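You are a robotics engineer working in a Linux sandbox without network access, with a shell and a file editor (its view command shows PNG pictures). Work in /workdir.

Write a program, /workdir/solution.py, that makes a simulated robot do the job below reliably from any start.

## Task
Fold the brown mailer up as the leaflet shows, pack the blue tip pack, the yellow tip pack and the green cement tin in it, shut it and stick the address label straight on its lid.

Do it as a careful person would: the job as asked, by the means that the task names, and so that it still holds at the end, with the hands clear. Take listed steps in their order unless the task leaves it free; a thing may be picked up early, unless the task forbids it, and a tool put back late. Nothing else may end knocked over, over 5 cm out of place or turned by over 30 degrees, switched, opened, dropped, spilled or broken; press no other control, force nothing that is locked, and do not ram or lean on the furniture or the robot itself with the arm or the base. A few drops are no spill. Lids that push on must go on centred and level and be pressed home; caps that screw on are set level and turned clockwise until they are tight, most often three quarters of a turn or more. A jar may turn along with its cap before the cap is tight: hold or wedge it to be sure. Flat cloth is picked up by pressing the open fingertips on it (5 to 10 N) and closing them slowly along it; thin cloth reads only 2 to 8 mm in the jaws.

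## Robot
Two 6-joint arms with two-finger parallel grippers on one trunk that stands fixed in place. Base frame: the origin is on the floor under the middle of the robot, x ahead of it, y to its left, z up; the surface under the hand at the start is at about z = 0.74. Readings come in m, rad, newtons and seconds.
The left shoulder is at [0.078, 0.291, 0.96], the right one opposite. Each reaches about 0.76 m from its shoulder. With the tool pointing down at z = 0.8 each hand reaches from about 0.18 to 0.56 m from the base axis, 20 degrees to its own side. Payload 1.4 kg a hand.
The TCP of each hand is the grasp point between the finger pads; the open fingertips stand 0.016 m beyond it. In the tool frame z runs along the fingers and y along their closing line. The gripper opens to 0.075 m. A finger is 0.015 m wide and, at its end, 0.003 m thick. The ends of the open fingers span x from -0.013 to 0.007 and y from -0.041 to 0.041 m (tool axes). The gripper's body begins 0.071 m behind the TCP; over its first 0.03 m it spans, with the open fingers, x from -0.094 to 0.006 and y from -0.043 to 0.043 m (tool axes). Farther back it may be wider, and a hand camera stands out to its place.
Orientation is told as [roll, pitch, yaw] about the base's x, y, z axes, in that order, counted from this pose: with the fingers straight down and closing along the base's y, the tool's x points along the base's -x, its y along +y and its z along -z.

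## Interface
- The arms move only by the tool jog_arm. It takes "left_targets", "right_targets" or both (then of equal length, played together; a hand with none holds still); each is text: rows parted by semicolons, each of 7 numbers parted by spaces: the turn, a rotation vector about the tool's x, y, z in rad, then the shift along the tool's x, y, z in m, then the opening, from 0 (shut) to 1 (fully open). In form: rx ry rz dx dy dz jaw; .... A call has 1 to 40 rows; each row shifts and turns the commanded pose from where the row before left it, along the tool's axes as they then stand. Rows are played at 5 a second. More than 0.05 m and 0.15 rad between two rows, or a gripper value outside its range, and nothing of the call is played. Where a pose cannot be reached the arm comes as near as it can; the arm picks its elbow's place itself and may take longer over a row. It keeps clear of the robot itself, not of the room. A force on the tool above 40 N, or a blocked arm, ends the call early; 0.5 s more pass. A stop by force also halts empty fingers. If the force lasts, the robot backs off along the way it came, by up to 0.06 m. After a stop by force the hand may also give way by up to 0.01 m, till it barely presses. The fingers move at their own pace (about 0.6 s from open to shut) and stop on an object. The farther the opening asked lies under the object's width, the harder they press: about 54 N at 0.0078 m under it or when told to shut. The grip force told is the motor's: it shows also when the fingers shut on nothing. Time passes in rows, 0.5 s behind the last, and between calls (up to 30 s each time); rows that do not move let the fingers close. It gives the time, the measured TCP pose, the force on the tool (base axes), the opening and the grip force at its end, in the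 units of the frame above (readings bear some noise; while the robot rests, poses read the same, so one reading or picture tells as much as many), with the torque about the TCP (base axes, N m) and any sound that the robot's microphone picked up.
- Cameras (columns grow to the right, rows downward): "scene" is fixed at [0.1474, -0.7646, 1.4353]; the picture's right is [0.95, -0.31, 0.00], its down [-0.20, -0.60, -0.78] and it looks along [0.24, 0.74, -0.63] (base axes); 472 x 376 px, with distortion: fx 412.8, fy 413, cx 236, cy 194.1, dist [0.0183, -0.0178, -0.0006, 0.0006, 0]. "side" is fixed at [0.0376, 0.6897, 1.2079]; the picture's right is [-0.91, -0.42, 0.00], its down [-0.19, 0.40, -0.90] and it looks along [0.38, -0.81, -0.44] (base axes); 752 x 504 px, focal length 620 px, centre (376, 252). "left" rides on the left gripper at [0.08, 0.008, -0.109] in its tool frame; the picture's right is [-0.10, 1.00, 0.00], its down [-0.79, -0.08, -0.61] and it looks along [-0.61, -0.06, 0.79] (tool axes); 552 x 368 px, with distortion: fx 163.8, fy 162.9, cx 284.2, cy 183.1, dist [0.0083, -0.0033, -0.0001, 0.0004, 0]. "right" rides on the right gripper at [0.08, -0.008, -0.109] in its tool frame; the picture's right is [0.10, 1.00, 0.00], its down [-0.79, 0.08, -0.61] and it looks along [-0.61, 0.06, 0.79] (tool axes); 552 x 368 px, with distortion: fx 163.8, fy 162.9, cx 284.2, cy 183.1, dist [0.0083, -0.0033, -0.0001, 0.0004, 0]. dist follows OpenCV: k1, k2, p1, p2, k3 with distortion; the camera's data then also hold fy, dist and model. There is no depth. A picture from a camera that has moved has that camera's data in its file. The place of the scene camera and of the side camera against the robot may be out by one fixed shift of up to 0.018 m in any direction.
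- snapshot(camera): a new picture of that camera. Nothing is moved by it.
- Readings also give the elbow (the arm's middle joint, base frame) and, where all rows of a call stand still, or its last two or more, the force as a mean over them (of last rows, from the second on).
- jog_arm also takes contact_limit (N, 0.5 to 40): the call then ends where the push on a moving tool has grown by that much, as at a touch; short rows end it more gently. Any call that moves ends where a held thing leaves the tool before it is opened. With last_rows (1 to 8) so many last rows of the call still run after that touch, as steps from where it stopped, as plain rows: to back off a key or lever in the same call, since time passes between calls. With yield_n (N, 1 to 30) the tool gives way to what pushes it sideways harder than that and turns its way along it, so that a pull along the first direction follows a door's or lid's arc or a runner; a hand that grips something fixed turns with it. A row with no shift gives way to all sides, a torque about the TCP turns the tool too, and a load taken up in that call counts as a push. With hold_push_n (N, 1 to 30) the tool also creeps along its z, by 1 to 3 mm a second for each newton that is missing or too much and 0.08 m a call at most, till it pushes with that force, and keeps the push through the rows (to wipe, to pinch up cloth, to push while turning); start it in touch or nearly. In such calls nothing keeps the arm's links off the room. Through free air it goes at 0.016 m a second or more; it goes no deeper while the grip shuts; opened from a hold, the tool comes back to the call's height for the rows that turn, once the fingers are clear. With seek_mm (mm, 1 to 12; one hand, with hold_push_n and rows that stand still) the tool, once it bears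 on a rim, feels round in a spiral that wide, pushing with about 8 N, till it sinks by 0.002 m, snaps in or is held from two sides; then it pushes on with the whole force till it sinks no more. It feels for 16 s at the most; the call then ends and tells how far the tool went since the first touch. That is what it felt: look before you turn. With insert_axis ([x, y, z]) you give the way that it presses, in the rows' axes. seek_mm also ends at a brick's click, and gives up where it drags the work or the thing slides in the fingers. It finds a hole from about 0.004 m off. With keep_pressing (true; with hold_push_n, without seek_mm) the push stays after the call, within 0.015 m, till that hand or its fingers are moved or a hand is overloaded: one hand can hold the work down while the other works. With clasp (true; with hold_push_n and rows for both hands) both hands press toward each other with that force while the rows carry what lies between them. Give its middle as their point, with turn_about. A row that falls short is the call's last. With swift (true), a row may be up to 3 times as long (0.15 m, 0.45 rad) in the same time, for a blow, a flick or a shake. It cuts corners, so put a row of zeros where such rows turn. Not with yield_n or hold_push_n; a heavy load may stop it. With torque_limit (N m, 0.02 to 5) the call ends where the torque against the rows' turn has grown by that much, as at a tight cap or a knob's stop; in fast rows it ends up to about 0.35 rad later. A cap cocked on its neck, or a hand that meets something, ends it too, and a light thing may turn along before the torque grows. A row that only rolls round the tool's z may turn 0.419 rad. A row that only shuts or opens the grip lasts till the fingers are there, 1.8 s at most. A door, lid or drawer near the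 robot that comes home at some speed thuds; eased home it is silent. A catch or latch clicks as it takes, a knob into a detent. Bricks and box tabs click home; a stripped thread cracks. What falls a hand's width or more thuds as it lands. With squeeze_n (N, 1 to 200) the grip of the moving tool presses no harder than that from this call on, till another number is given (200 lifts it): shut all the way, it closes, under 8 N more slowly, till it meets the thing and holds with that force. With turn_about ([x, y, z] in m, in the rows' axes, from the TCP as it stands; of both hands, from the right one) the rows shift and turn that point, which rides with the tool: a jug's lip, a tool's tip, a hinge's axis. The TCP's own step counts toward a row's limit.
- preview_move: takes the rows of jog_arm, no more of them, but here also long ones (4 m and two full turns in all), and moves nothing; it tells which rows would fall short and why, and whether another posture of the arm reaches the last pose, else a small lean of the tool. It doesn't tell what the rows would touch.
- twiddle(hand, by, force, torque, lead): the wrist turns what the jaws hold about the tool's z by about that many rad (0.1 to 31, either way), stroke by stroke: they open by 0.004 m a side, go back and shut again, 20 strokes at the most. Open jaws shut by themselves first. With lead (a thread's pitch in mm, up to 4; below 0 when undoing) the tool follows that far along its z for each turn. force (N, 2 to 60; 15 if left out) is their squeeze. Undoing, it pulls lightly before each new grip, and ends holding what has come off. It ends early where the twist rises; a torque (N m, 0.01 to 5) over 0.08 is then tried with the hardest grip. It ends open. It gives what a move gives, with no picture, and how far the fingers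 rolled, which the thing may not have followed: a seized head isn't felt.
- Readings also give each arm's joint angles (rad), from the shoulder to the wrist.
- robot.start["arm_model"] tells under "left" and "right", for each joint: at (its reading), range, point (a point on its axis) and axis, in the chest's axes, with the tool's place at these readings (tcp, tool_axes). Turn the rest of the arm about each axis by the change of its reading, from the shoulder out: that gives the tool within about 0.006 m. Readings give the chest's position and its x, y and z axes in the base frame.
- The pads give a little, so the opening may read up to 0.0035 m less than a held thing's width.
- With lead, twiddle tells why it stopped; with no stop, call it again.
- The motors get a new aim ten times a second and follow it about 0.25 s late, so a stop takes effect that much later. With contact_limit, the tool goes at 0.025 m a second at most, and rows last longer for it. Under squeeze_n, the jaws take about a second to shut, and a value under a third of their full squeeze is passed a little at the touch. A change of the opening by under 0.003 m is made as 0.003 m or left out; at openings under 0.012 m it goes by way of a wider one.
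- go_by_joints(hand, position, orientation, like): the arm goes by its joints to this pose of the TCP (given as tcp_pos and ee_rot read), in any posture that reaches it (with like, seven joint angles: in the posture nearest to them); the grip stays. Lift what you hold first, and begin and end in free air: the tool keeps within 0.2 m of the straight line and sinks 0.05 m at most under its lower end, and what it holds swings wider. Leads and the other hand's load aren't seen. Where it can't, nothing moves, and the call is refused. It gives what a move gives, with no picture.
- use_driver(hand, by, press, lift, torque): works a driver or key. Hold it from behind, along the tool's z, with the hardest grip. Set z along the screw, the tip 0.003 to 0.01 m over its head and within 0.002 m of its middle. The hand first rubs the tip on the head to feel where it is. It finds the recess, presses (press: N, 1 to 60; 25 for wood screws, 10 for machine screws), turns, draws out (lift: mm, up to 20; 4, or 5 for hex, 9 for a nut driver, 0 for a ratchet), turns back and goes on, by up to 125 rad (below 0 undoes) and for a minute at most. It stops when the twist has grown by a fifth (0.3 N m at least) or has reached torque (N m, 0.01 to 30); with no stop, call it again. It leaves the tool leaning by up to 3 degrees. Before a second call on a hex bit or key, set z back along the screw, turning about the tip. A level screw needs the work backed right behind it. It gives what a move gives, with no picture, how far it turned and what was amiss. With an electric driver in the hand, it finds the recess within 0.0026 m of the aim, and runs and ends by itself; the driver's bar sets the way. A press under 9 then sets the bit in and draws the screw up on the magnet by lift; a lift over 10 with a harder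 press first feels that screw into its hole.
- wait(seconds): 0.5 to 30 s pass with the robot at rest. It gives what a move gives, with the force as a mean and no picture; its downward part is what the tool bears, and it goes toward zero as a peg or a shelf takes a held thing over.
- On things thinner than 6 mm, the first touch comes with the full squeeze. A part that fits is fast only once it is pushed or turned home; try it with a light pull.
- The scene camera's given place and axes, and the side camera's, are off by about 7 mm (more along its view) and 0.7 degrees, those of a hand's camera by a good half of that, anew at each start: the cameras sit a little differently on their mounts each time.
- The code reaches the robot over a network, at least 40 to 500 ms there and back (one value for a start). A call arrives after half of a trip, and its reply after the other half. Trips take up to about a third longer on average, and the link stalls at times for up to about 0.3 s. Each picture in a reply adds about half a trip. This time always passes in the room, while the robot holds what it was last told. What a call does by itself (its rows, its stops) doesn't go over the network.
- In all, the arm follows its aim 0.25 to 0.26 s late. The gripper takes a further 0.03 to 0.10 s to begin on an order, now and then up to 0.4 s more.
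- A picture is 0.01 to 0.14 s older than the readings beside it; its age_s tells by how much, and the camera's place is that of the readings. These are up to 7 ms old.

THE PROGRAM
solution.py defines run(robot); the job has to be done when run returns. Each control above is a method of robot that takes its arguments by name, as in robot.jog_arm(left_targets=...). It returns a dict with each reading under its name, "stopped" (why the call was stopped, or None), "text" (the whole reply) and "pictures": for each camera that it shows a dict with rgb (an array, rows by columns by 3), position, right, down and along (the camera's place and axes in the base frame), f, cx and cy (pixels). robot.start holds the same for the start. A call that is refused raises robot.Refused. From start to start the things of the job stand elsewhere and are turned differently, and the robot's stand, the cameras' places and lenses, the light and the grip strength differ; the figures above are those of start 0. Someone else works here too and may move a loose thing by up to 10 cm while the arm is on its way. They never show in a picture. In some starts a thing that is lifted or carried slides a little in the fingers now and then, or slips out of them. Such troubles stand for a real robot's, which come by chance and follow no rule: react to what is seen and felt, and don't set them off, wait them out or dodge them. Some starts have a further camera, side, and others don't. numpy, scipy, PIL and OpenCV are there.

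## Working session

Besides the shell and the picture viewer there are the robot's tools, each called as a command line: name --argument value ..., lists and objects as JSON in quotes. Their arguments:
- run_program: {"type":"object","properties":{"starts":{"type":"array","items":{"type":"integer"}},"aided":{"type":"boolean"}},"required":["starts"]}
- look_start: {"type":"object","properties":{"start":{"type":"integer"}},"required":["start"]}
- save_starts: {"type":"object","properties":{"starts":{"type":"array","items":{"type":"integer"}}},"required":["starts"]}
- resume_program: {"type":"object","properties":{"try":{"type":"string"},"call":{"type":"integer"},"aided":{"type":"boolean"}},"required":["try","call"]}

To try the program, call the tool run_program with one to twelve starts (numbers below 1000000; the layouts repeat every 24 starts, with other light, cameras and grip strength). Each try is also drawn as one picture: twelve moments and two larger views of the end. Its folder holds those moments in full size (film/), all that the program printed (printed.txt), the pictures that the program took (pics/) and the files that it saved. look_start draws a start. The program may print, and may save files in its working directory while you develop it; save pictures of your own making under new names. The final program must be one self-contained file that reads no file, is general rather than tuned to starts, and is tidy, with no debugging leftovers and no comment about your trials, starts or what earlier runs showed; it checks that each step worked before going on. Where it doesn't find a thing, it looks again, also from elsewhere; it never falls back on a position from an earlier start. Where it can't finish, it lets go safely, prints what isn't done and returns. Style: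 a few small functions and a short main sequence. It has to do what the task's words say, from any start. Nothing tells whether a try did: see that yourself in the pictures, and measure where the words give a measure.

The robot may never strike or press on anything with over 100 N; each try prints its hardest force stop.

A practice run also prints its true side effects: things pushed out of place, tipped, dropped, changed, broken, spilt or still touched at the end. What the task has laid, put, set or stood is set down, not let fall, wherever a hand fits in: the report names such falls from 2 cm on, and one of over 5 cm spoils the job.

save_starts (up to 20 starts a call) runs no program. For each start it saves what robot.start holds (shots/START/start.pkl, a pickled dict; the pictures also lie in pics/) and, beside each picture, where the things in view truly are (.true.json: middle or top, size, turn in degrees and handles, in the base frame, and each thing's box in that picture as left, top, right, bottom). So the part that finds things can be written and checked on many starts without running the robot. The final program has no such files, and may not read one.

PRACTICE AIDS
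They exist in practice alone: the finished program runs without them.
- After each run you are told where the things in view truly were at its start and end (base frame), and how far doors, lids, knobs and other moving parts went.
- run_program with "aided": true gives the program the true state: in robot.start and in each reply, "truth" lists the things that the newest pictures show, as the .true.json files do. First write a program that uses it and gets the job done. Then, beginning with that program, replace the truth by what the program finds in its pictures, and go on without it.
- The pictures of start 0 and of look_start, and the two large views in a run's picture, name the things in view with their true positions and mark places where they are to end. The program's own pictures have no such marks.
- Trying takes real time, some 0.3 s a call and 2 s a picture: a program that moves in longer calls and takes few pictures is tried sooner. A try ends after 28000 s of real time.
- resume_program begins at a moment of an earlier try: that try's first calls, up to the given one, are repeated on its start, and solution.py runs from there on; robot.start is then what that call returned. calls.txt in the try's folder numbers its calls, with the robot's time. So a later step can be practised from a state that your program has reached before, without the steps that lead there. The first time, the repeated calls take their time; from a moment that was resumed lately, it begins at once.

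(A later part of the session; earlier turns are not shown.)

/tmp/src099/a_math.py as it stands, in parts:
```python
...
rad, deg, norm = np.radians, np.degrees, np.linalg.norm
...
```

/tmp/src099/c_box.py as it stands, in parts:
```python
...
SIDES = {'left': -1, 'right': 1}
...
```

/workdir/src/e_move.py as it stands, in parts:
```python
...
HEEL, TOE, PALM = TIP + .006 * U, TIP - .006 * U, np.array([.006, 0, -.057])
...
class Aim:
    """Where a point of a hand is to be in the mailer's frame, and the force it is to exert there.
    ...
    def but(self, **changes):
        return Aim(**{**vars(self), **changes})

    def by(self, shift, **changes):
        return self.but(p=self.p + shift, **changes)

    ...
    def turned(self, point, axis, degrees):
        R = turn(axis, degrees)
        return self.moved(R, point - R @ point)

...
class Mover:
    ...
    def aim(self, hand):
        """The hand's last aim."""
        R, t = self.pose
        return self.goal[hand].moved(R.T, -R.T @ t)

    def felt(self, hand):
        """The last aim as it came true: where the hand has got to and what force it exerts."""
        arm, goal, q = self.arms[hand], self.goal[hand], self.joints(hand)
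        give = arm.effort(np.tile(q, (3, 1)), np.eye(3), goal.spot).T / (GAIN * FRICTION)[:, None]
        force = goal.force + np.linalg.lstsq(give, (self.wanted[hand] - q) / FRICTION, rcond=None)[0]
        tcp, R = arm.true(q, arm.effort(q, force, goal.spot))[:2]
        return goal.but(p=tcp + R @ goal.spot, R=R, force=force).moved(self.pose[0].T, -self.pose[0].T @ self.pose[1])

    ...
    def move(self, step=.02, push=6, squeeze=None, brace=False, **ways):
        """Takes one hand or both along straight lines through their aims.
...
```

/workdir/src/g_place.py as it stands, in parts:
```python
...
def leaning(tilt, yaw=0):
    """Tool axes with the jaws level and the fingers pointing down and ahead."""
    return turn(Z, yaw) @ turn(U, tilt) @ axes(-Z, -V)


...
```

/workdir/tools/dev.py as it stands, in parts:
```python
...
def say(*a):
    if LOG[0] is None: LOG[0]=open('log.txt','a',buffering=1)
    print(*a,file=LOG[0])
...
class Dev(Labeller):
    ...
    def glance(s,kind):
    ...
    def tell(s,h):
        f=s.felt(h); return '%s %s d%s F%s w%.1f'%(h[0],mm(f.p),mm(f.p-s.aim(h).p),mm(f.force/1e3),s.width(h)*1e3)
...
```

```bash
cd /workdir && cat src/a_math.py src/c_box.py src/e_move.py
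```

```text
import re
from collections import namedtuple
from contextlib import suppress
from copy import deepcopy
from functools import partial
from itertools import product, starmap

import cv2
import numpy as np
from scipy.linalg import block_diag
from scipy.spatial.transform import Rotation

U, V, Z = np.eye(3)
HANDS = ('left', 'right')
rad, deg, norm = np.radians, np.degrees, np.linalg.norm


def unit(v):
    v = np.asarray(v, float)
    return v / np.maximum(np.linalg.norm(v, axis=-1, keepdims=True), 1e-12)


def dot(a, b):
    return (a * b).sum(-1)


def apply(R, v):
    return np.einsum('...ij,...j->...i', R, v)


def exp(v):
    return Rotation.from_rotvec(v).as_matrix()


def log(R):
    return Rotation.from_matrix(R).as_rotvec()


def turn(axis, degrees):
    return exp(unit(axis) * rad(degrees))


def steps(start, end, size):
    return np.linspace(start, end, int(abs(end - start) / size) + 2)


def axes(z, x):
    """Tool axes with the fingers along z and the camera side as near to x as can be."""
    z = unit(z)
    x = unit(x - z * dot(z, np.asarray(x))[..., None])
    return np.stack([x, np.cross(z, x), z], -1)
# ---------------------------------------------------------------- the mailer

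TABLE, CARD, LID = .74, .003, .076
ITEMS = BLUE, YELLOW, TIN = 'blue tip pack', 'yellow tip pack', 'green cement tin'
LABEL = 'address label'
SIZES = {BLUE: (.085, .05, .018), YELLOW: (.085, .05, .018), TIN: (.056, .056, .017), LABEL: (.076, .114, 0)}
FEEDER = .12, .118, .075
SIDES = {'left': -1, 'right': 1}


def mirrored(half):
    return half + [(-u, v) for u, v in half[::-1]]


def blank():
    """Every panel of the flat blank: parent, a point of its crease, the way it points, and its outline."""
    ear = [(.095, .062), (.1478, .062), (.1478, .1118), (.1238, .1254), (.095, .1284)]
    wing = [(.087, .1305), (.095, .1305), (.1211, .145), (.137, .1598), (.1515, .1786), (.1515, .2104), (.087, .2333)]
    panels = {
        'base': (None, (0, .0563), -V, mirrored([(.0982, -.0563), (.0982, .0563)])),
        'front': ('base', (0, -.0563), -V, mirrored([(.095, -.1297), (.095, -.0563)])),
        'back': (None, (0, .0563), V, mirrored([(.095, .0563), (.095, .1298)])),
        'lid': ('back', (0, .1298), V, mirrored([(.087, .1298), (.087, .2388)])),
        'tuck': ('lid', (0, .2388), V, mirrored([(.083, .2388), (.0828, .2885), (.0784, .2978), (.0684, .3065)]))}
    for side, s in SIDES.items():
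        for name, parent, hinge, outline in [
                ('front ear', 'front', (.095, -.095), [(u, -v) for u, v in ear[::-1]]),
                ('back ear', 'back', (.095, .095), ear), ('wing', 'lid', (.087, .185), wing),
                ('outer', 'base', (.0982, 0), [(.0982, -.0582), (.1712, -.0582), (.1712, .0582), (.0982, .0582)]),
                ('top', side + ' outer', (.1712, 0), [(.1712, -.056), (.178, -.0541), (.178, .0541), (.1712, .056)]),
                ('inner', side + ' top', (.178, 0), [(.178, -.0541), (.25, -.051), (.25, .051), (.178, .0541)])]:
            panels[f'{side} {name}'] = (parent, (s * hinge[0], hinge[1]), s * U, [(s * u, v) for u, v in outline[::s]])
    return {name: Panel(*spec) for name, spec in panels.items()}


class Panel:
    def __init__(self, parent, hinge, way, outline):
        self.parent, self.way, self.axis = parent, way, np.cross(way, Z)
        self.hinge = np.array([*hinge, CARD / 2])
        self.outline = np.c_[outline, np.full(len(outline), CARD / 2)]
        self.normals = unit(np.cross(np.roll(self.outline, -1, 0) - self.outline, Z))
        self.length = dot(self.outline - self.hinge, way).max()

    def beside(self, points):
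        """How far points of the panel's plane lie outside its outline."""
        return (points @ self.normals.T - dot(self.outline, self.normals)).max(-1)

    def reach(self):
        """From the crease straight on to the edge of the blank."""
        return self.length + sum(p.reach() for p in PANELS.values() if PANELS.get(p.parent) is self and p.way @ self.way > .9)


PANELS = blank()


def fold(angles):
    """Turn and shift that carry each panel from the flat blank to its place, for crease angles in degrees."""
    frames = {}
    for name, panel in PANELS.items():
        R, t = frames.get(panel.parent, (np.eye(3), np.zeros(3)))
        T = turn(panel.axis, angles.get(name, 0))
        frames[name] = R @ T, t + R @ (panel.hinge - T @ panel.hinge)
    return frames


def crease(name, angles, angle=None):
    """A point and the axis of a panel's crease, the way the panel points, and its inner face's normal."""
    panel = PANELS[name]
    R, t = fold(angles if angle is None else {**angles, name: angle})[name]
    return R @ panel.hinge + t, R @ panel.axis, R @ panel.way, R @ Z


class Block(namedtuple('Block', 'centre yaw size')):
    """An upright box, or a tin if it is as wide as it is long."""

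    def gaps(self, points):
        """How far points are outside it."""
        local, half = abs((points - self.centre) @ turn(Z, self.yaw)), np.array(self.size) / 2
        if half[0] == half[1]:
            local[..., 0], local[..., 1] = norm(local[..., :2], axis=-1), 0
        return norm(np.maximum(local - half, 0), axis=-1) + np.minimum((local - half).max(-1), 0)

    def corners(self):
        ring = [turn(Z, a) @ U for a in range(0, 360, 20)] if self.size[0] == self.size[1] else [U + V, V - U, -U - V, U - V]
        return np.array([p + z * Z for p in ring for z in (-1, 1)]) * self.size / 2 @ turn(Z, self.yaw).T + self.centre

    def moved(self, x, y, yaw):
        return self._replace(centre=np.array([x, y, self.centre[2]]), yaw=yaw)


def feeder_under(label):
    return Block(label.centre + turn(Z, label.yaw) @ V * .026 - Z * FEEDER[2] / 2, label.yaw, FEEDER)


def card_gaps(centres, radii, angles):
    """Distance of spheres, given in the mailer's frame, from each panel that stands off the table."""
    gaps = {}
    for name, (R, t) in fold(angles).items():
        panel, p = PANELS[name], (centres - t) @ R
        if (panel.outline @ R[2] + t[2]).max() > 3 * CARD:
            gaps[name] = np.hypot(np.maximum(panel.beside(p), 0), p[..., 2] - CARD / 2) - radii - CARD / 2
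    return gaps


# ---------------------------------------------------------------- moving

NONE = np.zeros(3)
DOWN = np.diag([-1., 1, -1])
HEEL, TOE, PALM = TIP + .006 * U, TIP - .006 * U, np.array([.006, 0, -.057])
OTHER = {'left': 'right', 'right': 'left'}
FINGERS = np.flatnonzero(HAND[:, 2] > -.045)
TIPS = np.flatnonzero(HAND[:, 2] > -.01)
Option = namedtuple('Option', 'index grade cost true told margins')


class Failed(Exception):
    """A step did not work out."""


class Aim:
    """Where a point of a hand is to be in the mailer's frame, and the force it is to exert there.
    With finger -1 or 1, the point rides on that finger."""

    def __init__(self, p, R, jaw=0., force=NONE, point=TIP, finger=0):
        self.p, self.R, self.jaw, self.force = np.array(p, float), R, jaw, np.array(force, float)
        self.point, self.finger = point, finger

    @property
    def spot(self):
        return self.point + V * self.finger * self.jaw / 2

    @property
    def tcp(self):
        return self.p - self.R @ self.spot

    def but(self, **changes):
        return Aim(**{**vars(self), **changes})

    def by(self, shift, **changes):
        return self.but(p=self.p + shift, **changes)

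    def on(self, point, finger=0):
        """The same pose, told by another point of the hand."""
        same = self.but(point=point, finger=finger)
        return same.by(self.tcp - same.tcp)

    def moved(self, R, t):
        return self.but(p=R @ self.p + t, R=R @ self.R, force=R @ self.force)

    def turned(self, point, axis, degrees):
        R = turn(axis, degrees)
        return self.moved(R, point - R @ point)

    def toward(self, end, step, push):
        """Aims on the straight way to another one, at most a step and a change of force apart."""
        start = self.on(end.point, end.finger)
        spin = log(start.R.T @ end.R)
        n = int(max(norm(end.p - start.p) / step, norm(spin) / .1, norm(end.force - start.force) / push,
                    abs(end.jaw - start.jaw) / .02) - 1e-6) + 1
        return [Aim(start.p + (end.p - start.p) * k, start.R @ exp(spin * k), start.jaw + (end.jaw - start.jaw) * k,
                    start.force + (end.force - start.force) * k, end.point, end.finger) for k in np.arange(1, n + 1) / n]


def stepped(start, way):
    """The poses from a start along a way, each within one row of the one before."""
    poses = [start]
    for p, R, jaw in way:
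        p0, R0, _ = poses[-1]
        spin = log(R0.T @ R)
        n = int(max(norm(p - p0) / .048, norm(spin) / .145)) + 1
        poses += [(p0 + (p - p0) * k, R0 @ exp(spin * k), jaw) for k in np.arange(1, n + 1) / n]
    return poses


def row(before, after):
    (p0, R0, _), (p, R, jaw) = before, after
    return ' '.join(f'{x:.6f}' for x in (*log(R0.T @ R), *(p - p0) @ R0, min(jaw / OPEN, 1)))


def graded(margins, ample):
    """A score for margins: the worst one counts most, and none counts beyond what is ample."""
    share = np.minimum(margins / ample, 1)
    return share.min(-1) + .1 * share.mean(-1)


class Mover:
    """Drives the soft arms. It needs arms, pose (the mailer's frame), angles and blocks."""
    AMPLE = np.array([.2, .01, .01, .01, .02])

    def __init__(self, robot):
        self.robot, self.last, self.clicks = robot, robot.start, 0
        self.command, self.goal, self.wanted, self.loads = {}, {}, {}, {}

    def joints(self, hand):
        return np.array(self.last[hand + '_joint angles'])[JOINTS]

    def measured(self, hand):
        """The tool's pose as it is read, and the opening last asked for."""
        R = Rotation.from_euler('xyz', self.last[hand + '_ee_rot']).as_matrix() @ DOWN
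        return np.array(self.last[hand + '_tcp_pos']), R, self.goal[hand].jaw if hand in self.goal else OPEN

    def anchor(self, hand):
        """Tells a hand to be where it is. Rows are relative, and after a stop it is not known just where they start from."""
        with suppress(self.robot.Refused):
            self.robot.go_by_joints(hand=hand, position=self.last[hand + '_tcp_pos'], orientation=self.last[hand + '_ee_rot'],
                                    like=self.last[hand + '_joint angles'])
        self.command[hand], self.wanted[hand] = self.measured(hand), self.joints(hand)

    def resume(self, *hands):
        """Takes the aims up from where the hands are."""
        for hand in hands:
            self.anchor(hand)
            self.goal[hand] = Aim(*self.arms[hand].true(self.joints(hand))[:2], self.command[hand][2], point=NONE)

    def astray(self, hand):
        """Whether a free hand is not where it is told to be."""
        return abs(self.joints(hand) - self.arms[hand].joints(*self.command[hand][:2])).max() > .025

    def aim(self, hand):
        """The hand's last aim."""
        R, t = self.pose
        return self.goal[hand].moved(R.T, -R.T @ t)

    def felt(self, hand):
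        """The last aim as it came true: where the hand has got to and what force it exerts."""
        arm, goal, q = self.arms[hand], self.goal[hand], self.joints(hand)
        give = arm.effort(np.tile(q, (3, 1)), np.eye(3), goal.spot).T / (GAIN * FRICTION)[:, None]
        force = goal.force + np.linalg.lstsq(give, (self.wanted[hand] - q) / FRICTION, rcond=None)[0]
        tcp, R = arm.true(q, arm.effort(q, force, goal.spot))[:2]
        return goal.but(p=tcp + R @ goal.spot, R=R, force=force).moved(self.pose[0].T, -self.pose[0].T @ self.pose[1])

    def solve(self, hand, aims):
        """Readings and joint torques for aims."""
        R, t = self.pose
        tcp, axes_, force, spot = (np.array([getattr(a, k) for a in aims]) for k in ('tcp', 'R', 'force', 'spot'))
        q, effort = self.arms[hand].readings(tcp @ R.T + t, R @ axes_, force @ R.T, spot)
        return q, effort * bearable(effort)[:, None]

    def holding(self, hand):
        return self.goal[hand].force[2] < -12

    def width(self, hand):
        return self.last[hand + '_width']

    def move(self, step=.02, push=6, squeeze=None, brace=False, **ways):
        """Takes one hand or both along straight lines through their aims.
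        With brace, the hand that holds the mailer down pushes back as hard as the other one pushes."""
        paths, plans = {}, {}
        for hand, way in ways.items():
            paths[hand] = aims = [self.aim(hand)]
            for end in way if isinstance(way, list) else [way]:
                aims += aims[-1].toward(end, step, push)
            if brace and self.holding(OTHER[hand]):
                hold = self.aim(OTHER[hand])
                paths[OTHER[hand]] = [hold.but(force=[*-.8 * a.force[:2], hold.force[2]]) for a in aims]
        for hand, aims in paths.items():
            q, effort = self.solve(hand, aims)
            if self.arms[hand].slack(q[1:]).min() < -.3:
                raise Failed(f'the {hand} hand cannot reach')
            rub, commands = np.zeros(6), []
            for change, command in zip(np.diff(q, axis=0), (q + effort / GAIN)[1:]):
                rub = np.where(abs(change) > 5e-4 if hand in ways else False, np.sign(change) * FRICTION, rub)
                commands.append(command + rub)
            plans[hand] = commands, [a.jaw for a in aims[1:]], q[-1], aims[-1]
        self.play(plans, **{'squeeze_n': squeeze} if squeeze else {})

    def shove(self, hand, force):
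        """Raises a hand's push for a moment beyond what its arm may keep up."""
        aim = self.aim(hand)
        R, t = self.pose
        q, lasting = (x[0] for x in self.solve(hand, [aim]))
        peak = self.arms[hand].effort(q, R @ unit(aim.force) * force, aim.spot)
        commands = [q + effort / GAIN for effort in (peak, peak, lasting)]
        self.play({hand: (commands, [aim.jaw] * 3, q, aim)})

    def play(self, plans, **limits):
        """Sends joint commands as poses of the tool."""
        ways = {}
        for hand, (commands, jaws, self.wanted[hand], end) in plans.items():
            arm, self.goal[hand] = self.arms[hand], end.moved(*self.pose)
            commands = np.clip(commands, np.maximum(arm.low + .02, [-9, -9, CRANK + .24, -9, -9, -9]), arm.high - .02)
            ways[hand] = list(zip(*arm.chain(commands)[:2], jaws))
        while ways:
            ways = self.send(ways, limits)

    def send(self, ways, limits):
        """Makes one call, and gives what is left of the ways. Card that slides out of the jaws only interrupts them."""
        ways = {hand: stepped(self.command[hand], way) for hand, way in ways.items()}
        count = max(map(len, ways.values()))
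        ways = {hand: (way + way[-1:] * count)[:count] for hand, way in ways.items()}
        self.last = self.robot.jog_arm(**{hand + '_targets': ';'.join(map(row, way, way[1:41])) for hand, way in ways.items()}, **limits)
        self.clicks += self.last['text'].count('click')
        trouble = self.last['stopped'] or ('out of reach' if 'out of reach' in self.last['text'] else '')
        slipped = re.search(r'row (\d+).*left the tool', trouble)
        if slipped and not self.loads:
            told, wanted = self.command, dict(self.wanted)
            self.command = {hand: self.measured(hand) for hand in HANDS}
            for hand in set(HANDS) - set(ways):
                self.send({hand: [told[hand]]}, limits)
            for hand in ways:
                self.anchor(hand)
            self.wanted = wanted
            return {hand: way[int(slipped[1]):] for hand, way in ways.items()}
        if trouble:
            self.resume(*HANDS)
            raise Failed(f'a move was cut short: {trouble}')
        self.command.update({hand: way[:41][-1] for hand, way in ways.items()})
        return {hand: way[41:] for hand, way in ways.items() if count > 41}

    def follow(self, hand, at, marks, limit=10, steer=.5):
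        """Tracks the aims at(mark) of a fold, and learns on the way how hard the card resists."""
        ahead = lambda m: unit(at(m + .5).p - at(m - .5).p)
        along, across = 0, NONE
        for before, mark in zip(marks, marks[1:]):
            self.move(**{hand: [at(m).but(force=at(m).force + along * ahead(m) + across) for m in ((before + mark) / 2, mark)]},
                      brace=True)
            extra = self.felt(hand).force - at(mark).force
            self.trace('step', hand, mark)
            if norm(extra) > limit:
                raise Failed('the card is jammed')
            along = extra @ ahead(mark)
            across = steer * (extra - along * ahead(mark))

    # ---- finding room for the hands

    def margins(self, hand, q, jaws, states, touch=()):
        """For readings [..., step, joint]: the margins to joint ends, table, stand, card and other things."""
        R, t = self.pose
        centres, radii = self.arms[hand].balls(q, jaws)
        local, n = (centres - t) @ R, len(HAND)
        working = np.r_[FINGERS, n + len(LINKS):len(radii)]
        card = np.full(q.shape[:-1], 1.)
        for k, state in enumerate(states):
            step = k if len(states) > 1 else slice(None)
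            for name, gaps in card_gaps(local[..., step, :, :], radii, {**self.angles, **state}).items():
                card[..., step] = np.minimum(card[..., step], np.delete(gaps, working if name in touch else [], -1).min(-1))
        things = np.min([(block.gaps(centres) - radii).min(-1) for name, block in self.blocks().items() if name not in touch], 0)
        return np.stack([self.arms[hand].slack(q), np.delete(centres[..., 2] - radii, TIPS, -1).min(-1) - TABLE,
                         (np.maximum(centres[..., :n, 0] - .17, centres[..., :n, 2] - .85) - radii[:n]).min(-1),
                         card, things], -1)

    def rank(self, hand, options, states, touch=(), keep=12):
        """The best of some options, each a cost and a list of aims: score, aims, true and commanded spheres."""
        arm, (costs, ways) = self.arms[hand], zip(*options)
        q, effort = (x.reshape(len(ways), -1, 6) for x in self.solve(hand, [a for way in ways for a in way]))
        able = np.flatnonzero(np.minimum(arm.slack(q), arm.slack(q + effort / GAIN) + .1).min(1) > 0)
        if not len(able):
            raise Failed(f'the {hand} hand cannot reach')
        jaws = np.array([[a.jaw for a in way] for way in ways])
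        steps = np.arange(max(len(states), q.shape[1])) % q.shape[1]
        margins = self.margins(hand, q[able][:, steps], jaws[able][:, steps], states, touch).min(1)
        grades, costs = graded(margins, self.AMPLE), np.array(costs)[able]
        return [Option(k, grades[i], costs[i], arm.balls(q[k], jaws[k]), arm.balls((q + effort / GAIN)[k], OPEN), margins[i])
                for i in np.argsort(costs - grades)[:keep] for k in [able[i]]]

    def pair(self, first, second):
        """The indices of the two ranked options, one for each hand, that go best together."""
        def score(a, b, gap=1.):
            return min(a.grade, b.grade, 1.1 * (gap - .015) / .025) + .1 * (a.grade + b.grade) - a.cost - b.cost
        best = -np.inf, None, None
        for a, b in sorted(product(first, second), key=lambda both: -score(*both))[:8000]:
            if score(a, b) <= best[0]:
                break
            gap = gap_between(a.told, b.told).min()
            if score(a, b, gap) > best[0]:
                best = max(best, (score(a, b, min(gap, gap_between(a.true, b.true).min())), a, b), key=lambda found: found[0])
        a, b = best[1:]
        self.trace('pair', a, b)
        return a.index, b.index

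    def travel(self, hand, aim):
        """Takes a hand through free air to an aim, and sees that it gets there."""
        for _ in range(2):
            if self.astray(hand):
                self.trace('astray', hand)
                self.resume(hand)
            self.route(hand, aim)
            if not self.astray(hand):
                break

    def route(self, hand, aim):
        """Goes to an aim by the joints and around what is in the way. The hand leans if it cannot reach."""
        arm, other, (R, t) = self.arms[hand], OTHER[hand], self.pose
        across = np.cross(aim.p + (t - arm.foot) @ R, Z)
        aims = [aim.turned(aim.p, across, lean).but(force=NONE) for lean in range(0, 25, 3)]
        ends = self.solve(hand, aims)[0]
        choice = np.minimum(arm.slack(ends), -.02).argmax()
        start, end, aim = self.wanted[hand], ends[choice], aims[choice]
        if arm.slack(end) < -.2:
            raise Failed(f'the {hand} hand cannot reach')
        blocked = [self.arms[other].balls(q, OPEN) for q in (self.joints(other), self.arms[other].joints(*self.command[other][:2]))]
        random, share = np.random.default_rng(0), np.linspace(0, 1, 7)[:, None]
        for count, spread in (1, 0), (40, .3), (150, .6):
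            vias = start + (end - start) * np.array([[.3], [.7]]) + spread * np.array([.6, .7, .7, 1, 1, 1]) * (
                random.normal(size=(count, 1, 6)) + .4 * random.normal(size=(count, 2, 6)))
            nodes = np.concatenate([np.tile(start, (count, 1, 1)), vias, np.tile(end, (count, 1, 1))], 1)
            q = (nodes[:, :-1, None] + np.diff(nodes, axis=1)[:, :, None] * share).reshape(count, -1, 6)
            balls = arm.balls(q, OPEN)
            gap = np.minimum(*(gap_between(balls, b) for b in blocked)) - .01
            low = (balls[0][..., 2] - balls[1]).min(-1) - TABLE
            margins = np.dstack([self.margins(hand, q, aim.jaw, [{}]), gap, low])
            ample = np.array([.1, .03, .02, .03, .04, .03, .035])
            tips = balls[0][..., :1, :]
            need = np.minimum(*(margins[0, k] + .1 * norm(tips - tips[0, k], axis=-1) for k in (0, -1)))
            need = np.minimum(need, ample * [0, 1, 1, 1, 1, 1, 1])
            lack = np.maximum((need - margins) / np.maximum(need, ample / 3), .1).max(1)
            best = (lack.max(1) + .03 * abs(np.diff(nodes, axis=1)).max(2).sum(1)).argmin()
            if lack[best].max() < .2:
                break
        self.trace('travel', hand, count, lack[best], margins[best])
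        commands = [q for a, b in zip(nodes[best], nodes[best, 1:]) for q in np.linspace(a, b, int(abs(b - a).max() / .11) + 2)[1:]]
        jaws = np.where(np.arange(len(commands)) < len(commands) // 3, self.goal[hand].jaw, aim.jaw)
        self.play({hand: (commands, jaws, end, aim)})
```

```bash
cd /workdir && cat src/f_hand.py src/z_main.py tools/dev.py mk.sh exp/x.py
```

```text
# ---------------------------------------------------------------- handling

SURVEY = [(.38, .12, .91, 15, -25, 0), (.43, .16, .87, 35, -35, 30), (.49, .06, .88, 18, 0, 40), (.36, -.04, .87, 10, 0, 90),
          (.33, .07, .88, 0, 0, -30), (.4, .03, .87, 8, 0, -90), (.47, -.06, .87, 30, 10, -40), (.36, .05, .87, 38, 30, -20)]
LOOKOUTS = [(.36, .3, .95, 35, 0, 0), (.25, .25, .95, 0, 0, 60), (.45, .2, .97, 50, 20, 0)]
LENS, FOCUS = np.array([.08, 0, -.109]), np.array([.01, 0, .1])
Load = namedtuple('Load', 'grip low high')


def pointing(out, tilt, roll):
    """Tool axes with the fingers tilted from straight down toward a level direction; unrolled, the camera is behind them."""
    return axes(out * np.sin(rad(tilt)) - Z * np.cos(rad(tilt)), -out) @ turn(Z, roll)


class Handler(Watcher):
    """Moves that all steps share."""

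    def hover(self, hand, x, y, z, tilt, swing=0, roll=0, jaw=OPEN):
        """Travels to a place given for the left hand, or to its mirror image for the right one."""
        (R, t), arm = self.pose, self.arms[hand]
        place = np.array([x, y * arm.side, z])
        out = turn(Z, swing * arm.side) @ unit((place - arm.foot) * [1, 1, 0])
        self.travel(hand, Aim(place, pointing(out, tilt, roll * arm.side), jaw).moved(R.T, -R.T @ t))

    def leave(self, hand):
        """Takes a pressing hand off its work."""
        if self.goal[hand].force.any():
            slack = self.aim(hand).but(force=NONE)
            self.move(**{hand: [slack, slack.by(Z * .01), slack.by(unit(Z - slack.R[:, 2]) * .05)]})

    def park(self, *hands):
        """Puts hands up on their own sides."""
        for hand in hands:
            self.leave(hand)
            if norm(self.goal[hand].tcp - [.3, .3 * self.arms[hand].side, .97]) > .03:
                self.hover(hand, .3, .3, .97, 17, jaw=self.goal[hand].jaw)

    def approach(self, hand, aim, look=True):
        """Travels to an aim, once the other hand has made room for it, and sees that the mailer is still there."""
        other = OTHER[hand]
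        there = self.arms[hand].balls(self.solve(hand, [aim])[0][0], aim.jaw)
        busy = self.goal[other].force.any() or self.goal[other].jaw == 0
        if not busy and gap_between(there, self.arms[other].balls(self.joints(other), OPEN)) < .04:
            self.park(other)
        self.leave(hand)
        self.travel(hand, aim)
        if look and self.look(hand) > .018:
            raise Failed('the mailer has moved')

    def touch_down(self, hand, aim, push=6, look=True):
        """Comes down gently on an aim, and presses."""
        self.approach(hand, aim.by(Z * .045), look)
        self.move(**{hand: [aim.by(Z * h, force=NONE) for h in (.008, .004, .001, -.001)] + [aim.but(force=aim.force * Z)]}, push=push)

    def grasped(self, hand, low=.0008, high=.005):
        self.trace('pinch', hand)
        if not low < self.width(hand) < high:
            raise Failed(f'the {hand} hand missed its grip')

    def pinch(self, hand, aim, way=None, high=.005):
        """Comes in along the fingers, or from another way, and shuts them on card."""
        aim = aim.on(TIP).but(force=NONE, jaw=.03)
        self.approach(hand, aim.by(-aim.R[:, 2] * .055 if way is None else way))
        self.move(**{hand: [aim, aim.but(jaw=0)]}, step=.012, squeeze=200)
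        self.grasped(hand, high=high)
        if norm(self.felt(hand).p - aim.p) > .016:
            raise Failed(f'the {hand} hand has run into the card')

    def let_go(self, hand, jaw=.03, back=.055, up=0.):
        aim = self.felt(hand).on(TIP).but(force=NONE)
        self.move(**{hand: [aim, aim.but(jaw=jaw), aim.by(Z * up - aim.R[:, 2] * back, jaw=jaw)]})

    def steady(self, hand):
        """Sees that a hand that holds the mailer has not slipped off it."""
        self.trace('steady', hand)
        if self.felt(hand).p[2] < self.aim(hand).p[2] - .01:
            raise Failed(f'the {hand} hand has slipped off')

    def carries(self, hand):
        """Whether a hand still has the thing that it took."""
        if hand in self.loads and not self.loads[hand].low < self.width(hand) < self.loads[hand].high:
            self.unload(hand)
        return hand in self.loads

    def unload(self, hand):
        del self.loads[hand]
        self.arms[hand].load = np.zeros((0, 4))

    def back_off(self):
        """Frees the hands from whatever they touch but do not carry, and parks them."""
        for hand in sorted(HANDS, key=self.holding):
            with suppress(Failed):
                if self.carries(hand):
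                    self.move(**{hand: self.felt(hand).by(Z * .04, force=NONE)})
                elif self.felt(hand).tcp[2] < .21:
                    self.let_go(hand, np.clip(self.width(hand) + .01, .025, OPEN))
        for hand in sorted(HANDS, key=lambda hand: -self.felt(hand).tcp[2]):
            with suppress(Failed):
                self.park(hand)

    def put_back(self):
        """Sets what the hands still carry down where they took it."""
        for hand in filter(self.carries, HANDS):
            grip = self.loads[hand].grip.moved(self.pose[0].T, -self.pose[0].T @ self.pose[1])
            with suppress(Failed):
                self.approach(hand, grip.by(Z * .05), look=False)
                self.move(**{hand: grip}, step=.008)
                self.unload(hand)
        self.back_off()

    def stands(self, hand, spots, brace=NONE, height=CARD):
        """Ways for a hand to press the mailer down with both fingertips, each as hard as the soft arm may."""
        arm, (R, t) = self.arms[hand], self.pose
        costs, aims = [], []
        for (cost, spot), tilt, swing, flip in product(spots, (12, 28, 42), range(-120, 121, 30), (0, 180)):
            out = turn(Z, swing) @ unit(((t - arm.foot) @ R + [*spot, 0]) * [1, 1, 0])
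            costs.append(cost)
            aims.append(Aim([*spot, height], pointing(out, tilt, flip), .03, brace - 25 * Z, TOE if flip else HEEL))
        q = self.solve(hand, aims)[0]
        forces = np.maximum(25 * np.minimum(*(bearable(arm.effort(q, R @ f - 25 * Z)) for f in (NONE, 1.3 * brace))), 13)
        slacks = arm.slack(self.solve(hand, [aim.by(Z * .05) for aim in aims])[0])
        return [(cost + (25 - f) / 40, [aim.but(force=brace - f * Z)])
                for cost, aim, f, slack in zip(costs, aims, forces, slacks) if slack > -.05]

    def team(self, hand, options, states, touch, spots, brace=NONE):
        """Picks one of the options for a hand's work, and has the other hand hold the mailer down for it."""
        other = OTHER[hand]
        work = self.rank(hand, options, states, touch, keep=40)
        stands = self.stands(other, spots, brace)
        held = self.aim(other).but(force=brace + self.aim(other).force * Z)
        if self.holding(other):
            stands += [(cost - .25, [held]) for cost, spot in spots if norm(held.p[:2] - spot) < .015]
        choice, stand = self.pair(work, self.rank(other, stands, states, keep=400))
        if stands[stand][1][0] is not held:
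            self.leave(hand)
            self.touch_down(other, stands[stand][1][0])
        return choice

    def pick(self, hand, options, states, touch, later=None):
        """Picks one of the options for a hand's work next to the other hand, which may go to a later aim meanwhile."""
        beside = [self.aim(OTHER[hand])] + [later or self.aim(OTHER[hand])] * (len(options[0][1]) - 1)
        other = self.rank(OTHER[hand], [(0, beside)], [{}])[0]._replace(grade=1.1)
        return self.pair(self.rank(hand, options, states, touch, keep=40), [other])[0]

    def watch(self, hand, point, normal):
        """Takes a picture of a face from near by, as squarely as the hand can get at it."""
        arm, (R, t) = self.arms[hand], self.pose
        out, options = unit((point + (t - arm.foot) @ R) * [1, 1, 0]), []
        for tilt, swing, roll in product((5, 15, 25, 35, 45), (-30, 0, 30), range(-120, 121, 30)):
            aim = Aim(point, pointing(turn(Z, swing) @ out, tilt, roll), OPEN, point=FOCUS)
            options.append((1 + unit(aim.R @ (FOCUS - LENS)) @ normal, [aim]))
        self.approach(hand, options[self.pick(hand, options, [{}], [])][1][0], look=False)
        return self.view(hand)

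    def check(self, name, expected, least, **spans):
        """Looks whether a crease that has just been bent has stayed so."""
        self.angles[name] = expected
        self.look(*HANDS, 'scene', spans={**spans, name: (0, expected + 20)})
        if self.angles[name] < least:
            raise Failed(f'the {name} has not stayed up')

    def persist(self, step, *creases, tries=4):
        """Runs a step. If it fails, the hands back off, look at the creases in question and try again."""
        for self.attempt in range(tries):
            try:
                return step()
            except Failed as trouble:
                if self.attempt == tries - 1:
                    raise
                print(f'Trying again, as {trouble}.')
            self.back_off()
            for _ in range(2):
                with suppress(Failed):
                    self.look(*HANDS, *self.fixed, spans={name: (0, 110) for name in creases if name not in self.locked})

    def calibrate(self):
        """Finds the flat blank, and learns the errors of arms and cameras from pictures of it."""
        self.forget()
        views = [self.view(name) for name in (*HANDS, *self.fixed)]
        self.search(views, range(-180, 180, 30))
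        self.state[POSE][2] = (self.state[POSE][2] + 270) % 360 - 270
        self.unsettle(.02, 4)
        for hand in HANDS:
            self.park(OTHER[hand])
            for place in SURVEY:
                self.hover(hand, *place)
                views.append(self.view(hand))
            self.sight_fingers([view for view in views if view.name == hand])
        self.park('right')
        met = self.refine(views, (2, 1.5, 1, .5, .25, .1, 0, 0))
        self.trace('look', views, met)
        if met < .8:
            raise Failed('the flat mailer is not to be made out')

    def locate(self, name):
        """Finds a thing with all cameras, if need be from other places."""
        hand = 'right' if name == LABEL else 'left'
        for place in LOOKOUTS:
            with suppress(Failed):
                return self.find(name, [self.view(camera) for camera in (hand, *self.fixed)])
            self.hover(hand, *place)
        self.find(name, [self.view(hand)])

    def sight(self, hand, name):
        """Looks at a thing from near by, and sees that it is still where it was."""
        before, view = self.things[name], self.view(hand)
        self.find(name, [view, self.view('scene')], view)
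        if norm(self.things[name].centre - before.centre) > .02:
            raise Failed(f'the {name} has moved')

    def place_of(self, name):
        """A thing's middle and turn in the mailer's frame."""
        (R, t), thing = self.pose, self.things[name]
        return (thing.centre - t) @ R, thing.yaw - self.state[POSE][2]


# ---------------------------------------------------------------- the job

def fold_up(bot):
    bot.persist(bot.calibrate)
    bot.persist(bot.survey)
    bot.persist(bot.lay_out)
    bot.persist(bot.stand_front, 'front', 'right front ear', tries=6)
    for hand in 'right', 'left':
        bot.persist(partial(bot.turn_front_ear, hand), hand + ' front ear')
    for hand in 'left', 'right':
        bot.persist(partial(bot.stand_back_ear, hand), hand + ' back ear')
    for hand in 'right', 'left':
        bot.persist(partial(bot.start_side, hand), hand + ' outer', hand + ' inner')
    bot.persist(partial(bot.lay_out, 8))
    bot.persist(bot.close_right, 'back', 'front', *flap('right outer'))
    bot.persist(bot.close_left, *flap('left outer'))


def shut(bot):
    bot.persist(bot.bend_right_wing, 'right wing')
    bot.persist(bot.shut_lid, 'lid', 'tuck', 'left wing')


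def label(bot):
    bot.persist(bot.present_lid)
    bot.persist(bot.stick_label)
    bot.persist(bot.press_label)


def run(robot):
    bot = Labeller(robot)
    job = [('fold the mailer', fold_up), ('pack it', Packer.pack_all), ('shut it', shut), ('label it', label)]
    try:
        while job:
            job[0][1](bot)
            job.pop(0)
    except (Failed, robot.Refused) as trouble:
        print(f'Not done, as {trouble}:', ', '.join(name for name, _ in job))
    bot.put_back()


import os, pickle, re, time
np.set_printoptions(precision=2,suppress=True,linewidth=200)
def mm(v): return '['+' '.join('%d'%x for x in np.round(np.array(v)*1e3))+']'
def pname(n):
    n=n[13:]
    return {'front wall':'front','back wall':'back'}.get(n) or n.replace(' wall top',' top').replace(' wall','').replace('lid wing','wing').replace('tuck flap','tuck').replace('lid tuck','tuck')
def short(n): return ''.join(w[0] for w in n.split()) if ' ' in n else n[:2].upper()
def notes(r): return ' // '.join(l for l in r['text'].split('\n') if l and not l.startswith(('t:','left_','right_','chest','left joints','right joints','stops so far')))
LOG=[None]
def say(*a):
    if LOG[0] is None: LOG[0]=open('log.txt','a',buffering=1)
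    print(*a,file=LOG[0])
class Count:
    def __init__(s,r,n): s.r=r; s.n=n; s.start=r.start; s.Refused=r.Refused; s.truth=s.old={}
    def __getattr__(s,name):
        def f(**k):
            s.n+=1
            try: r=getattr(s.r,name)(**k)
            except s.Refused as e: say('  REFUSED',s.n,name,str(e)[:150]); raise
            if name=='go_by_joints': say('  anchor',s.n,k['hand'],mm(np.array(r[k['hand']+'_tcp_pos'])-k['position']),round(r['t']-s.bot.last['t'],1))
            if name=='snapshot':
                s.truth.update({t['name']:t for t in r.get('truth',[])})
                os.makedirs('views',exist_ok=True); pic=r['pictures'][k['camera']]
                pickle.dump((k['camera'],{**s.bot.last,**r,'pictures':{k['camera']:{**pic,'rgb':cv2.imencode('.png',pic['rgb'])[1]}}},s.bot.dump()),open('views/%03d.pkl'%s.n,'wb'))
            else:
                s.old=s.truth or s.old; s.truth={}
                if notes(r): say('  NOTE',s.n,notes(r)[:160])
            return r
        return f
class Done(Exception): pass
class Dev(Labeller):
    first=last=ck=None; off=np.zeros(3); n_edges=0; shown={}; stage=0; dry=False
    def __init__(s,robot):
        start=robot.start; s.robot=Count(robot,0); s.robot.bot=s; s.skip=0
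        if s.ck:
            d=pickle.load(open(s.ck,'rb')); d=d[2] if type(d) is tuple else d; s.robot.start={**start,'arm_model':d['am'],'pictures':dict.fromkeys(d['fixed']),'chest position':d['chest']}
        s.asleep=bool(s.ck); Labeller.__init__(s,s.robot); s.asleep=False; s.am=s.robot.start['arm_model']; s.chest=s.robot.start['chest position']
        if s.ck: s.restore(d); s.skip=s.stage+1; s.stage=0
    def anchor(s,h):
        if not s.asleep: return Labeller.anchor(s,h)
        s.command[h],s.wanted[h]=s.measured(h),s.joints(h)
    def dump(s):
        d={k:v for k,v in vars(s).items() if k not in('robot','arms','goal','things','last','skip','loads','watching','asleep')}
        return deepcopy(dict(d,goal={h:vars(g) for h,g in s.goal.items()},things={n:tuple(b) for n,b in s.things.items()},load=s.arms['left'].load,n=s.robot.n,rload=s.arms['right'].load,held={h:(vars(l.grip),*l[1:]) for h,l in s.loads.items()}))
    def restore(s,d):
        d=deepcopy(d); s.state[:]=d.pop('state'); s.robot.n=d.pop('n'); s.arms['left'].load=d.pop('load'); s.arms['right'].load=d.pop('rload',np.zeros((0,4))); s.loads={h:Load(Aim(**l[0]),*l[1:]) for h,l in d.pop('held',{}).items()}; s.goal={h:Aim(**g) for h,g in d.pop('goal').items()}; s.things={n:Block(*b) for n,b in d.pop('things').items()}; vars(s).update(d); s.command={h:(*c[:2],s.goal[h].jaw) for h,c in s.command.items()}
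    def persist(s,step,*a,**k):
        s.stage+=1
        if s.stage<s.skip: return
        name=getattr(step,'__name__',None) or step.func.__name__+' '+str(step.args[0])
        say('==',s.stage,name,'call',s.robot.n,'t',s.last['t'])
        def logged():
            try: return step()
            except Failed as e: say('  FAILED',s.robot.n,e); raise
        Labeller.persist(s,logged,*a,**{**k,**({'tries':s.tries} if s.tries else {})})
        if not s.dry: pickle.dump(s.dump(),open('ck%d.pkl'%s.stage,'wb'))
        if s.stage==s.stop: raise Done
    def pack_all(s):
        if s.skip<=14: return Labeller.pack_all(s)
        for u,floor in (.034, CARD), (-.034, CARD), (0, .021):
            waiting=sorted([n for n in ITEMS if n in s.things] or ITEMS,key=lambda n:n in s.things and s.stage+1>=s.skip and (s.best_grip(n) is None,s.things[n].centre[0]))
            s.persist(partial(s.pack,waiting[0],u,floor),tries=5)
    def glance(s,kind):
        if not s.peek or s.fine and s.stage not in s.fine: return ''
        s.robot.truth={}; os.makedirs('peek',exist_ok=True); os.makedirs('views',exist_ok=True)
        for c in s.fixed[::-1][:s.peek]:
            s.robot.n+=1; r=s.robot.r.snapshot(camera=c); p=r['pictures'][c]; s.robot.truth.update({t['name']:t for t in r.get('truth',[])})
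            v=View(c,p,s.state[SLOTS[c]]); x,y=v.project(s.pose[1]+Z*.08).astype(int); k=int(.19*v.f/norm(v.position-s.pose[1]))
            cv2.imwrite('peek/%03d_%s.png'%(s.robot.n,kind),cv2.resize(cv2.getRectSubPix(p['rgb'][...,::-1].copy(),(2*k,2*k),(int(x),int(y))),(360,360),interpolation=cv2.INTER_CUBIC))
        if kind!='step': pickle.dump((None,None,s.dump()),open('views/%03d.pkl'%s.robot.n,'wb'))
        T=s.robot.truth; m=T.get('brown mailer'); A={pname(n):t['now'] for n,t in T.items() if 'now' in t}
        return '| '+(m and '%s %.0f tilt%g '%(mm(m['centre']),m['yaw'],m['tilt']) or '')+' '.join('%s%.0f'%(short(n),a) for n,a in A.items() if n not in s.locked and abs(a)>2.5)
    def tell(s,h):
        f=s.felt(h); return '%s %s d%s F%s w%.1f'%(h[0],mm(f.p),mm(f.p-s.aim(h).p),mm(f.force/1e3),s.width(h)*1e3)
    def follow(s,hand,at,marks,*a,**k):
        try: Labeller.follow(s,hand,at,marks,*a,**k)
        finally: say('  follow',round(marks[-1]),s.tell(hand),s.glance('follow'))
    def trace(s,kind,*a):
        T=s.robot.old if kind=='look' and len(a[0])>8 else s.robot.truth
        if kind=='count': s.n_edges=a[0]
        elif kind=='step':
            if s.stage in s.fine: say('   step',round(a[1]),s.tell(a[0]),s.tell(OTHER[a[0]]),s.glance('step'))
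        elif kind=='travel':
            if a[2].max()>.7 or a[3][:,3:5].min()<0: say('  travel',a[0][0],'%.1f'%a[2].max(),'qtscogl'[a[2].argmax()],*(mm(x[3:5]) for x in (a[3][0],a[3].min(0),a[3][-1])))
        elif kind=='pair':
            gap=min(gap_between(a[0].true,a[1].true).min(),gap_between(a[0].told,a[1].told).min()) if a[0] is not a[1] else .099
            say('  pair',a[0].index,a[1].index,'%.2f'%a[0].margins[0],mm(a[0].margins[1:]),'%.2f'%a[1].margins[0],mm(a[1].margins[1:]),mm([gap]))
        elif kind=='look':
            m=T.get('brown mailer'); A={pname(n):t['now'] for n,t in T.items() if 'now' in t}; e=''
            if m:
                d=s.state[POSE]-[*m['centre'][:2],m['yaw']]
                if len(a[0])>8: s.off=d; say('  offsets',*(deg(s.arms[h].error[:6]).round(1) for h in HANDS),d)
                d=d-s.off; e='err%s %.1f'%(mm(d[:2]),d[2])+(' TILT %g'%m['tilt'] if m['tilt'] else '')
            say('  look',s.robot.n,''.join(v.name[0] if v.name!='side' else 'S' for v in a[0][:5]),'q%.2f n%d'%(a[1],s.n_edges),mm(s.state[48:50]),'%.1f'%s.state[50],e,
                ' '.join('%s%.0f'%(short(n),s.angles[n])+('(%.0f)'%A[n] if n in A else '') for n in CREASES if n not in s.locked and (abs(s.angles[n]-s.shown.get(n,0))>2.5 or abs(A.get(n,s.angles[n])-s.angles[n])>3.5 and n[-3:] not in('top','ner'))))
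            s.shown={n:s.angles[n] if abs(s.angles[n]-s.shown.get(n,0))>2.5 else s.shown.get(n,0) for n in CREASES}
        elif kind=='found':
            b,t=s.things[a[0]],T.get(a[0]); say('  found',short(a[0]),'%.2f'%s.score,mm(b.centre[:2]),'%.0f'%b.yaw,*(['err',mm((b.centre-t['centre'])[:2]-s.off[:2]),'%.1f'%((b.yaw-t['yaw']-s.off[2]+90)%180-90)] if t else []))
        elif kind=='spot': s.score=a[1]
        elif kind=='plan': say('  plan',*('%.3f,%.3f,%.0f'%tuple(p) for p in a[0]),*map(short,a[1]))
        elif isinstance(a[0],str) and a[0] in HANDS: say('  '+kind,s.robot.n,s.tell(a[0]),s.glance(kind))
        else: say('  '+kind,*a)
Dev.stop=0
Dev.tries=Dev.peek=0; Dev.fine=()
def develop(source=None,stage=0,stop=0,tries=0,peek=0,fine=(),view=0,todo=''):
    Dev.tries,Dev.peek,Dev.fine=tries,peek,fine
    def run(robot):
        start=os.getcwd().split('start')[-1]; Dev.stop=stop; Dev.ck=source and f'/workdir/runs/{source}_start{start}/ck{stage}.pkl'
        if view: Dev.ck=f'/workdir/runs/{source}_start{start}/views/{view:03d}.pkl'
        bot=Dev(robot)
        try:
            if todo: bot.attempt=0; bot.stage=bot.skip; exec(todo,globals(),{'b':bot}); raise Done
            fold_up(bot); bot.pack_all(); shut(bot); label(bot); bot.back_off(); say('DONE',bot.last['t'])
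            for c in bot.fixed: bot.view(c)
        except Done: say('STOP',bot.robot.n)
        except Failed as e: print('FAILED at stage',bot.stage,e); say('GAVE UP')
    return run
#!/bin/bash
# mk.sh 'develop args' [extra file]  -> dev solution.py
cd /workdir; cat src/[a-z]_*.py tools/dev.py $2 > solution.py; echo "run=develop($1)" >> solution.py; python3 -m py_compile solution.py

def show(b,hand,tag):
    f=b.felt(hand); say(' ',tag,b.tell(hand),np.round(b.last[hand+'_wrist_force']),round(b.last[hand+'_finger_force']),b.glance('x'))
def latch(b,hand='right'):
    b.fine=(); b.peek=1
    home=Aim([b.felt(hand).p[0], -.034, .077], leaning(32), .012, point=PALM)
    P=lambda F,jaw:home.but(force=-F*Z,jaw=jaw)
    b.move(**{hand: [b.aim(hand).but(jaw=.012), home.by(Z * .008), home.by(Z * .003), P(10,.018)]}, step=.005, push=5)
    b.move(**{hand:[P(21,.018)]*2},push=3); show(b,hand,'open')
    for k in range(2):
        b.move(**{hand:[P(21,0)]*6},squeeze=9); show(b,hand,'squeezed')
        b.move(**{hand:[P(21,0)]*3},squeeze=3); show(b,hand,'eased')
        b.move(**{hand:[P(36,0)]*2},push=3); show(b,hand,'pressed')
        b.move(**{hand:[P(36,.016)]*3}); show(b,hand,'opened')
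        if b.clicks: break
        b.move(**{hand:[P(21,.016)]}); show(b,hand,'lighter')
    raise Done
```

```bash
cd /workdir
cat > exp/x.py <<'EOF'

def show(b,hand,tag):
    f=b.felt(hand); z=f.R[:,2]; say(' ',tag,b.tell(hand),'lean %.1f'%deg(np.arcsin(z[0])),np.round(b.last[hand+'_wrist_force']),round(b.last[hand+'_finger_force']),b.glance('x'))
def latch(b,hand='right',jaw=.02,leans=(7,10,13)):
    b.fine=(); b.peek=1; s=SIDES[hand]
    show(b,hand,'start')
    home=Aim([b.felt(hand).p[0], -.034, .077], leaning(32), .012, point=PALM)
    P=lambda F,lean,jaw=jaw:home.turned(home.p,-s*V,lean).but(force=-F*Z,jaw=jaw)
    b.move(**{hand: [b.aim(hand).but(jaw=.012), home.by(Z * .008), home.by(Z * .003), P(10,0,.012)]}, step=.005, push=5); show(b,hand,'on')
    for lean in leans:
        b.move(**{hand:[P(16,lean)]*2},push=3); show(b,hand,'leant')
        b.move(**{hand:[P(25,lean)]*2},push=3); show(b,hand,'25')
        b.move(**{hand:[P(36,lean)]*3},push=3); show(b,hand,'36')
        if b.clicks: break
    raise Done
EOF
./mk.sh "source='104',view=359,todo='latch(b)'" exp/x.py; sed -n 1,40p src/b_arm.py; grep -n "def leaning" -A6 src/g_place.py; cat st.sh
```

```text
# ---------------------------------------------------------------- the arms

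JOINTS = [0, 1, 3, 4, 5, 6]
GAIN = np.array([80, 80, 80, 10, 10, 10.])
LAG = np.array([.148, .148, .148, .162, .162, .162])
FRICTION = np.array([2.5, 4.5, 4, 3, 2.5, 4]) * 1e-3
SAG = rad([.05, .05, .02, .29, .6, 0])
SHOULDER, UPPER, FORE, CRANK, DROP = .02, .264, .2523, .2404, .074
WRIST = np.array([-.044, 0, -.1663])
TIP = np.array([0, 0, .016])
OPEN = .075


def balls_along(a, b, r, n):
    return [(*p, r) for p in np.linspace(a, b, n)]


def hand_balls():
    """Spheres that fill the shut hand, in tool axes, and the way each one goes as the jaws open."""
    finger = [(-.003, .0015, .013, .003), (.003, .0015, .013, .003), (.002, .002, .005, .004), (-.008, .002, .005, .004)]
    finger += balls_along((.001, .003, -.005), (-.018, .003, -.005), .005, 3)
    finger += balls_along((-.001, .005, -.018), (-.029, .005, -.018), .007, 3)
    finger += balls_along((-.005, .009, -.036), (-.048, .009, -.038), .011, 4)
    finger += balls_along((-.009, .015, -.058), (-.08, .015, -.058), .015, 4)
    body = [b for y in (-.03, 0, .03) for b in balls_along((-.012, y, -.078), (-.076, y, -.078), .018, 3)]
    body += balls_along((-.044, 0, -.105), (-.044, 0, -.166), .031, 3)
    body += balls_along((0, 0, -.125), (.055, 0, -.125), .01, 4) + [(.085, 0, -.117, .02)]
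    balls = np.vstack([finger, np.array(finger) * [1, -1, 1, 1], body])
    return balls, np.repeat([.5, -.5, 0], [len(finger), len(finger), len(body)])


HAND, SPREAD = hand_balls()
LINKS = [.032, .032, .032, .028, .028, .05, .068, .066, .056, .049, .046, .042, .045, .045, .045, .045]


class Arm:
    """Closed-form kinematics. error holds six joint offsets, then the mount's shift and turn."""

13:def leaning(tilt, yaw=0):
14-    """Tool axes with the jaws level and the fingers pointing down and ahead."""
15-    return turn(Z, yaw) @ turn(U, tilt) @ axes(-Z, -V)
16-
17-
18-def laid_at(places, points):
19-    """Points of the mailer when it lies at some places."""
#!/bin/bash
# st.sh run start stage [lines] : log of one stage
awk -v s=$3 '/^==/{on=($2==s)} on' /workdir/runs/$1_start$2/log.txt | head -n ${4:-40} | cut -c1-190
```

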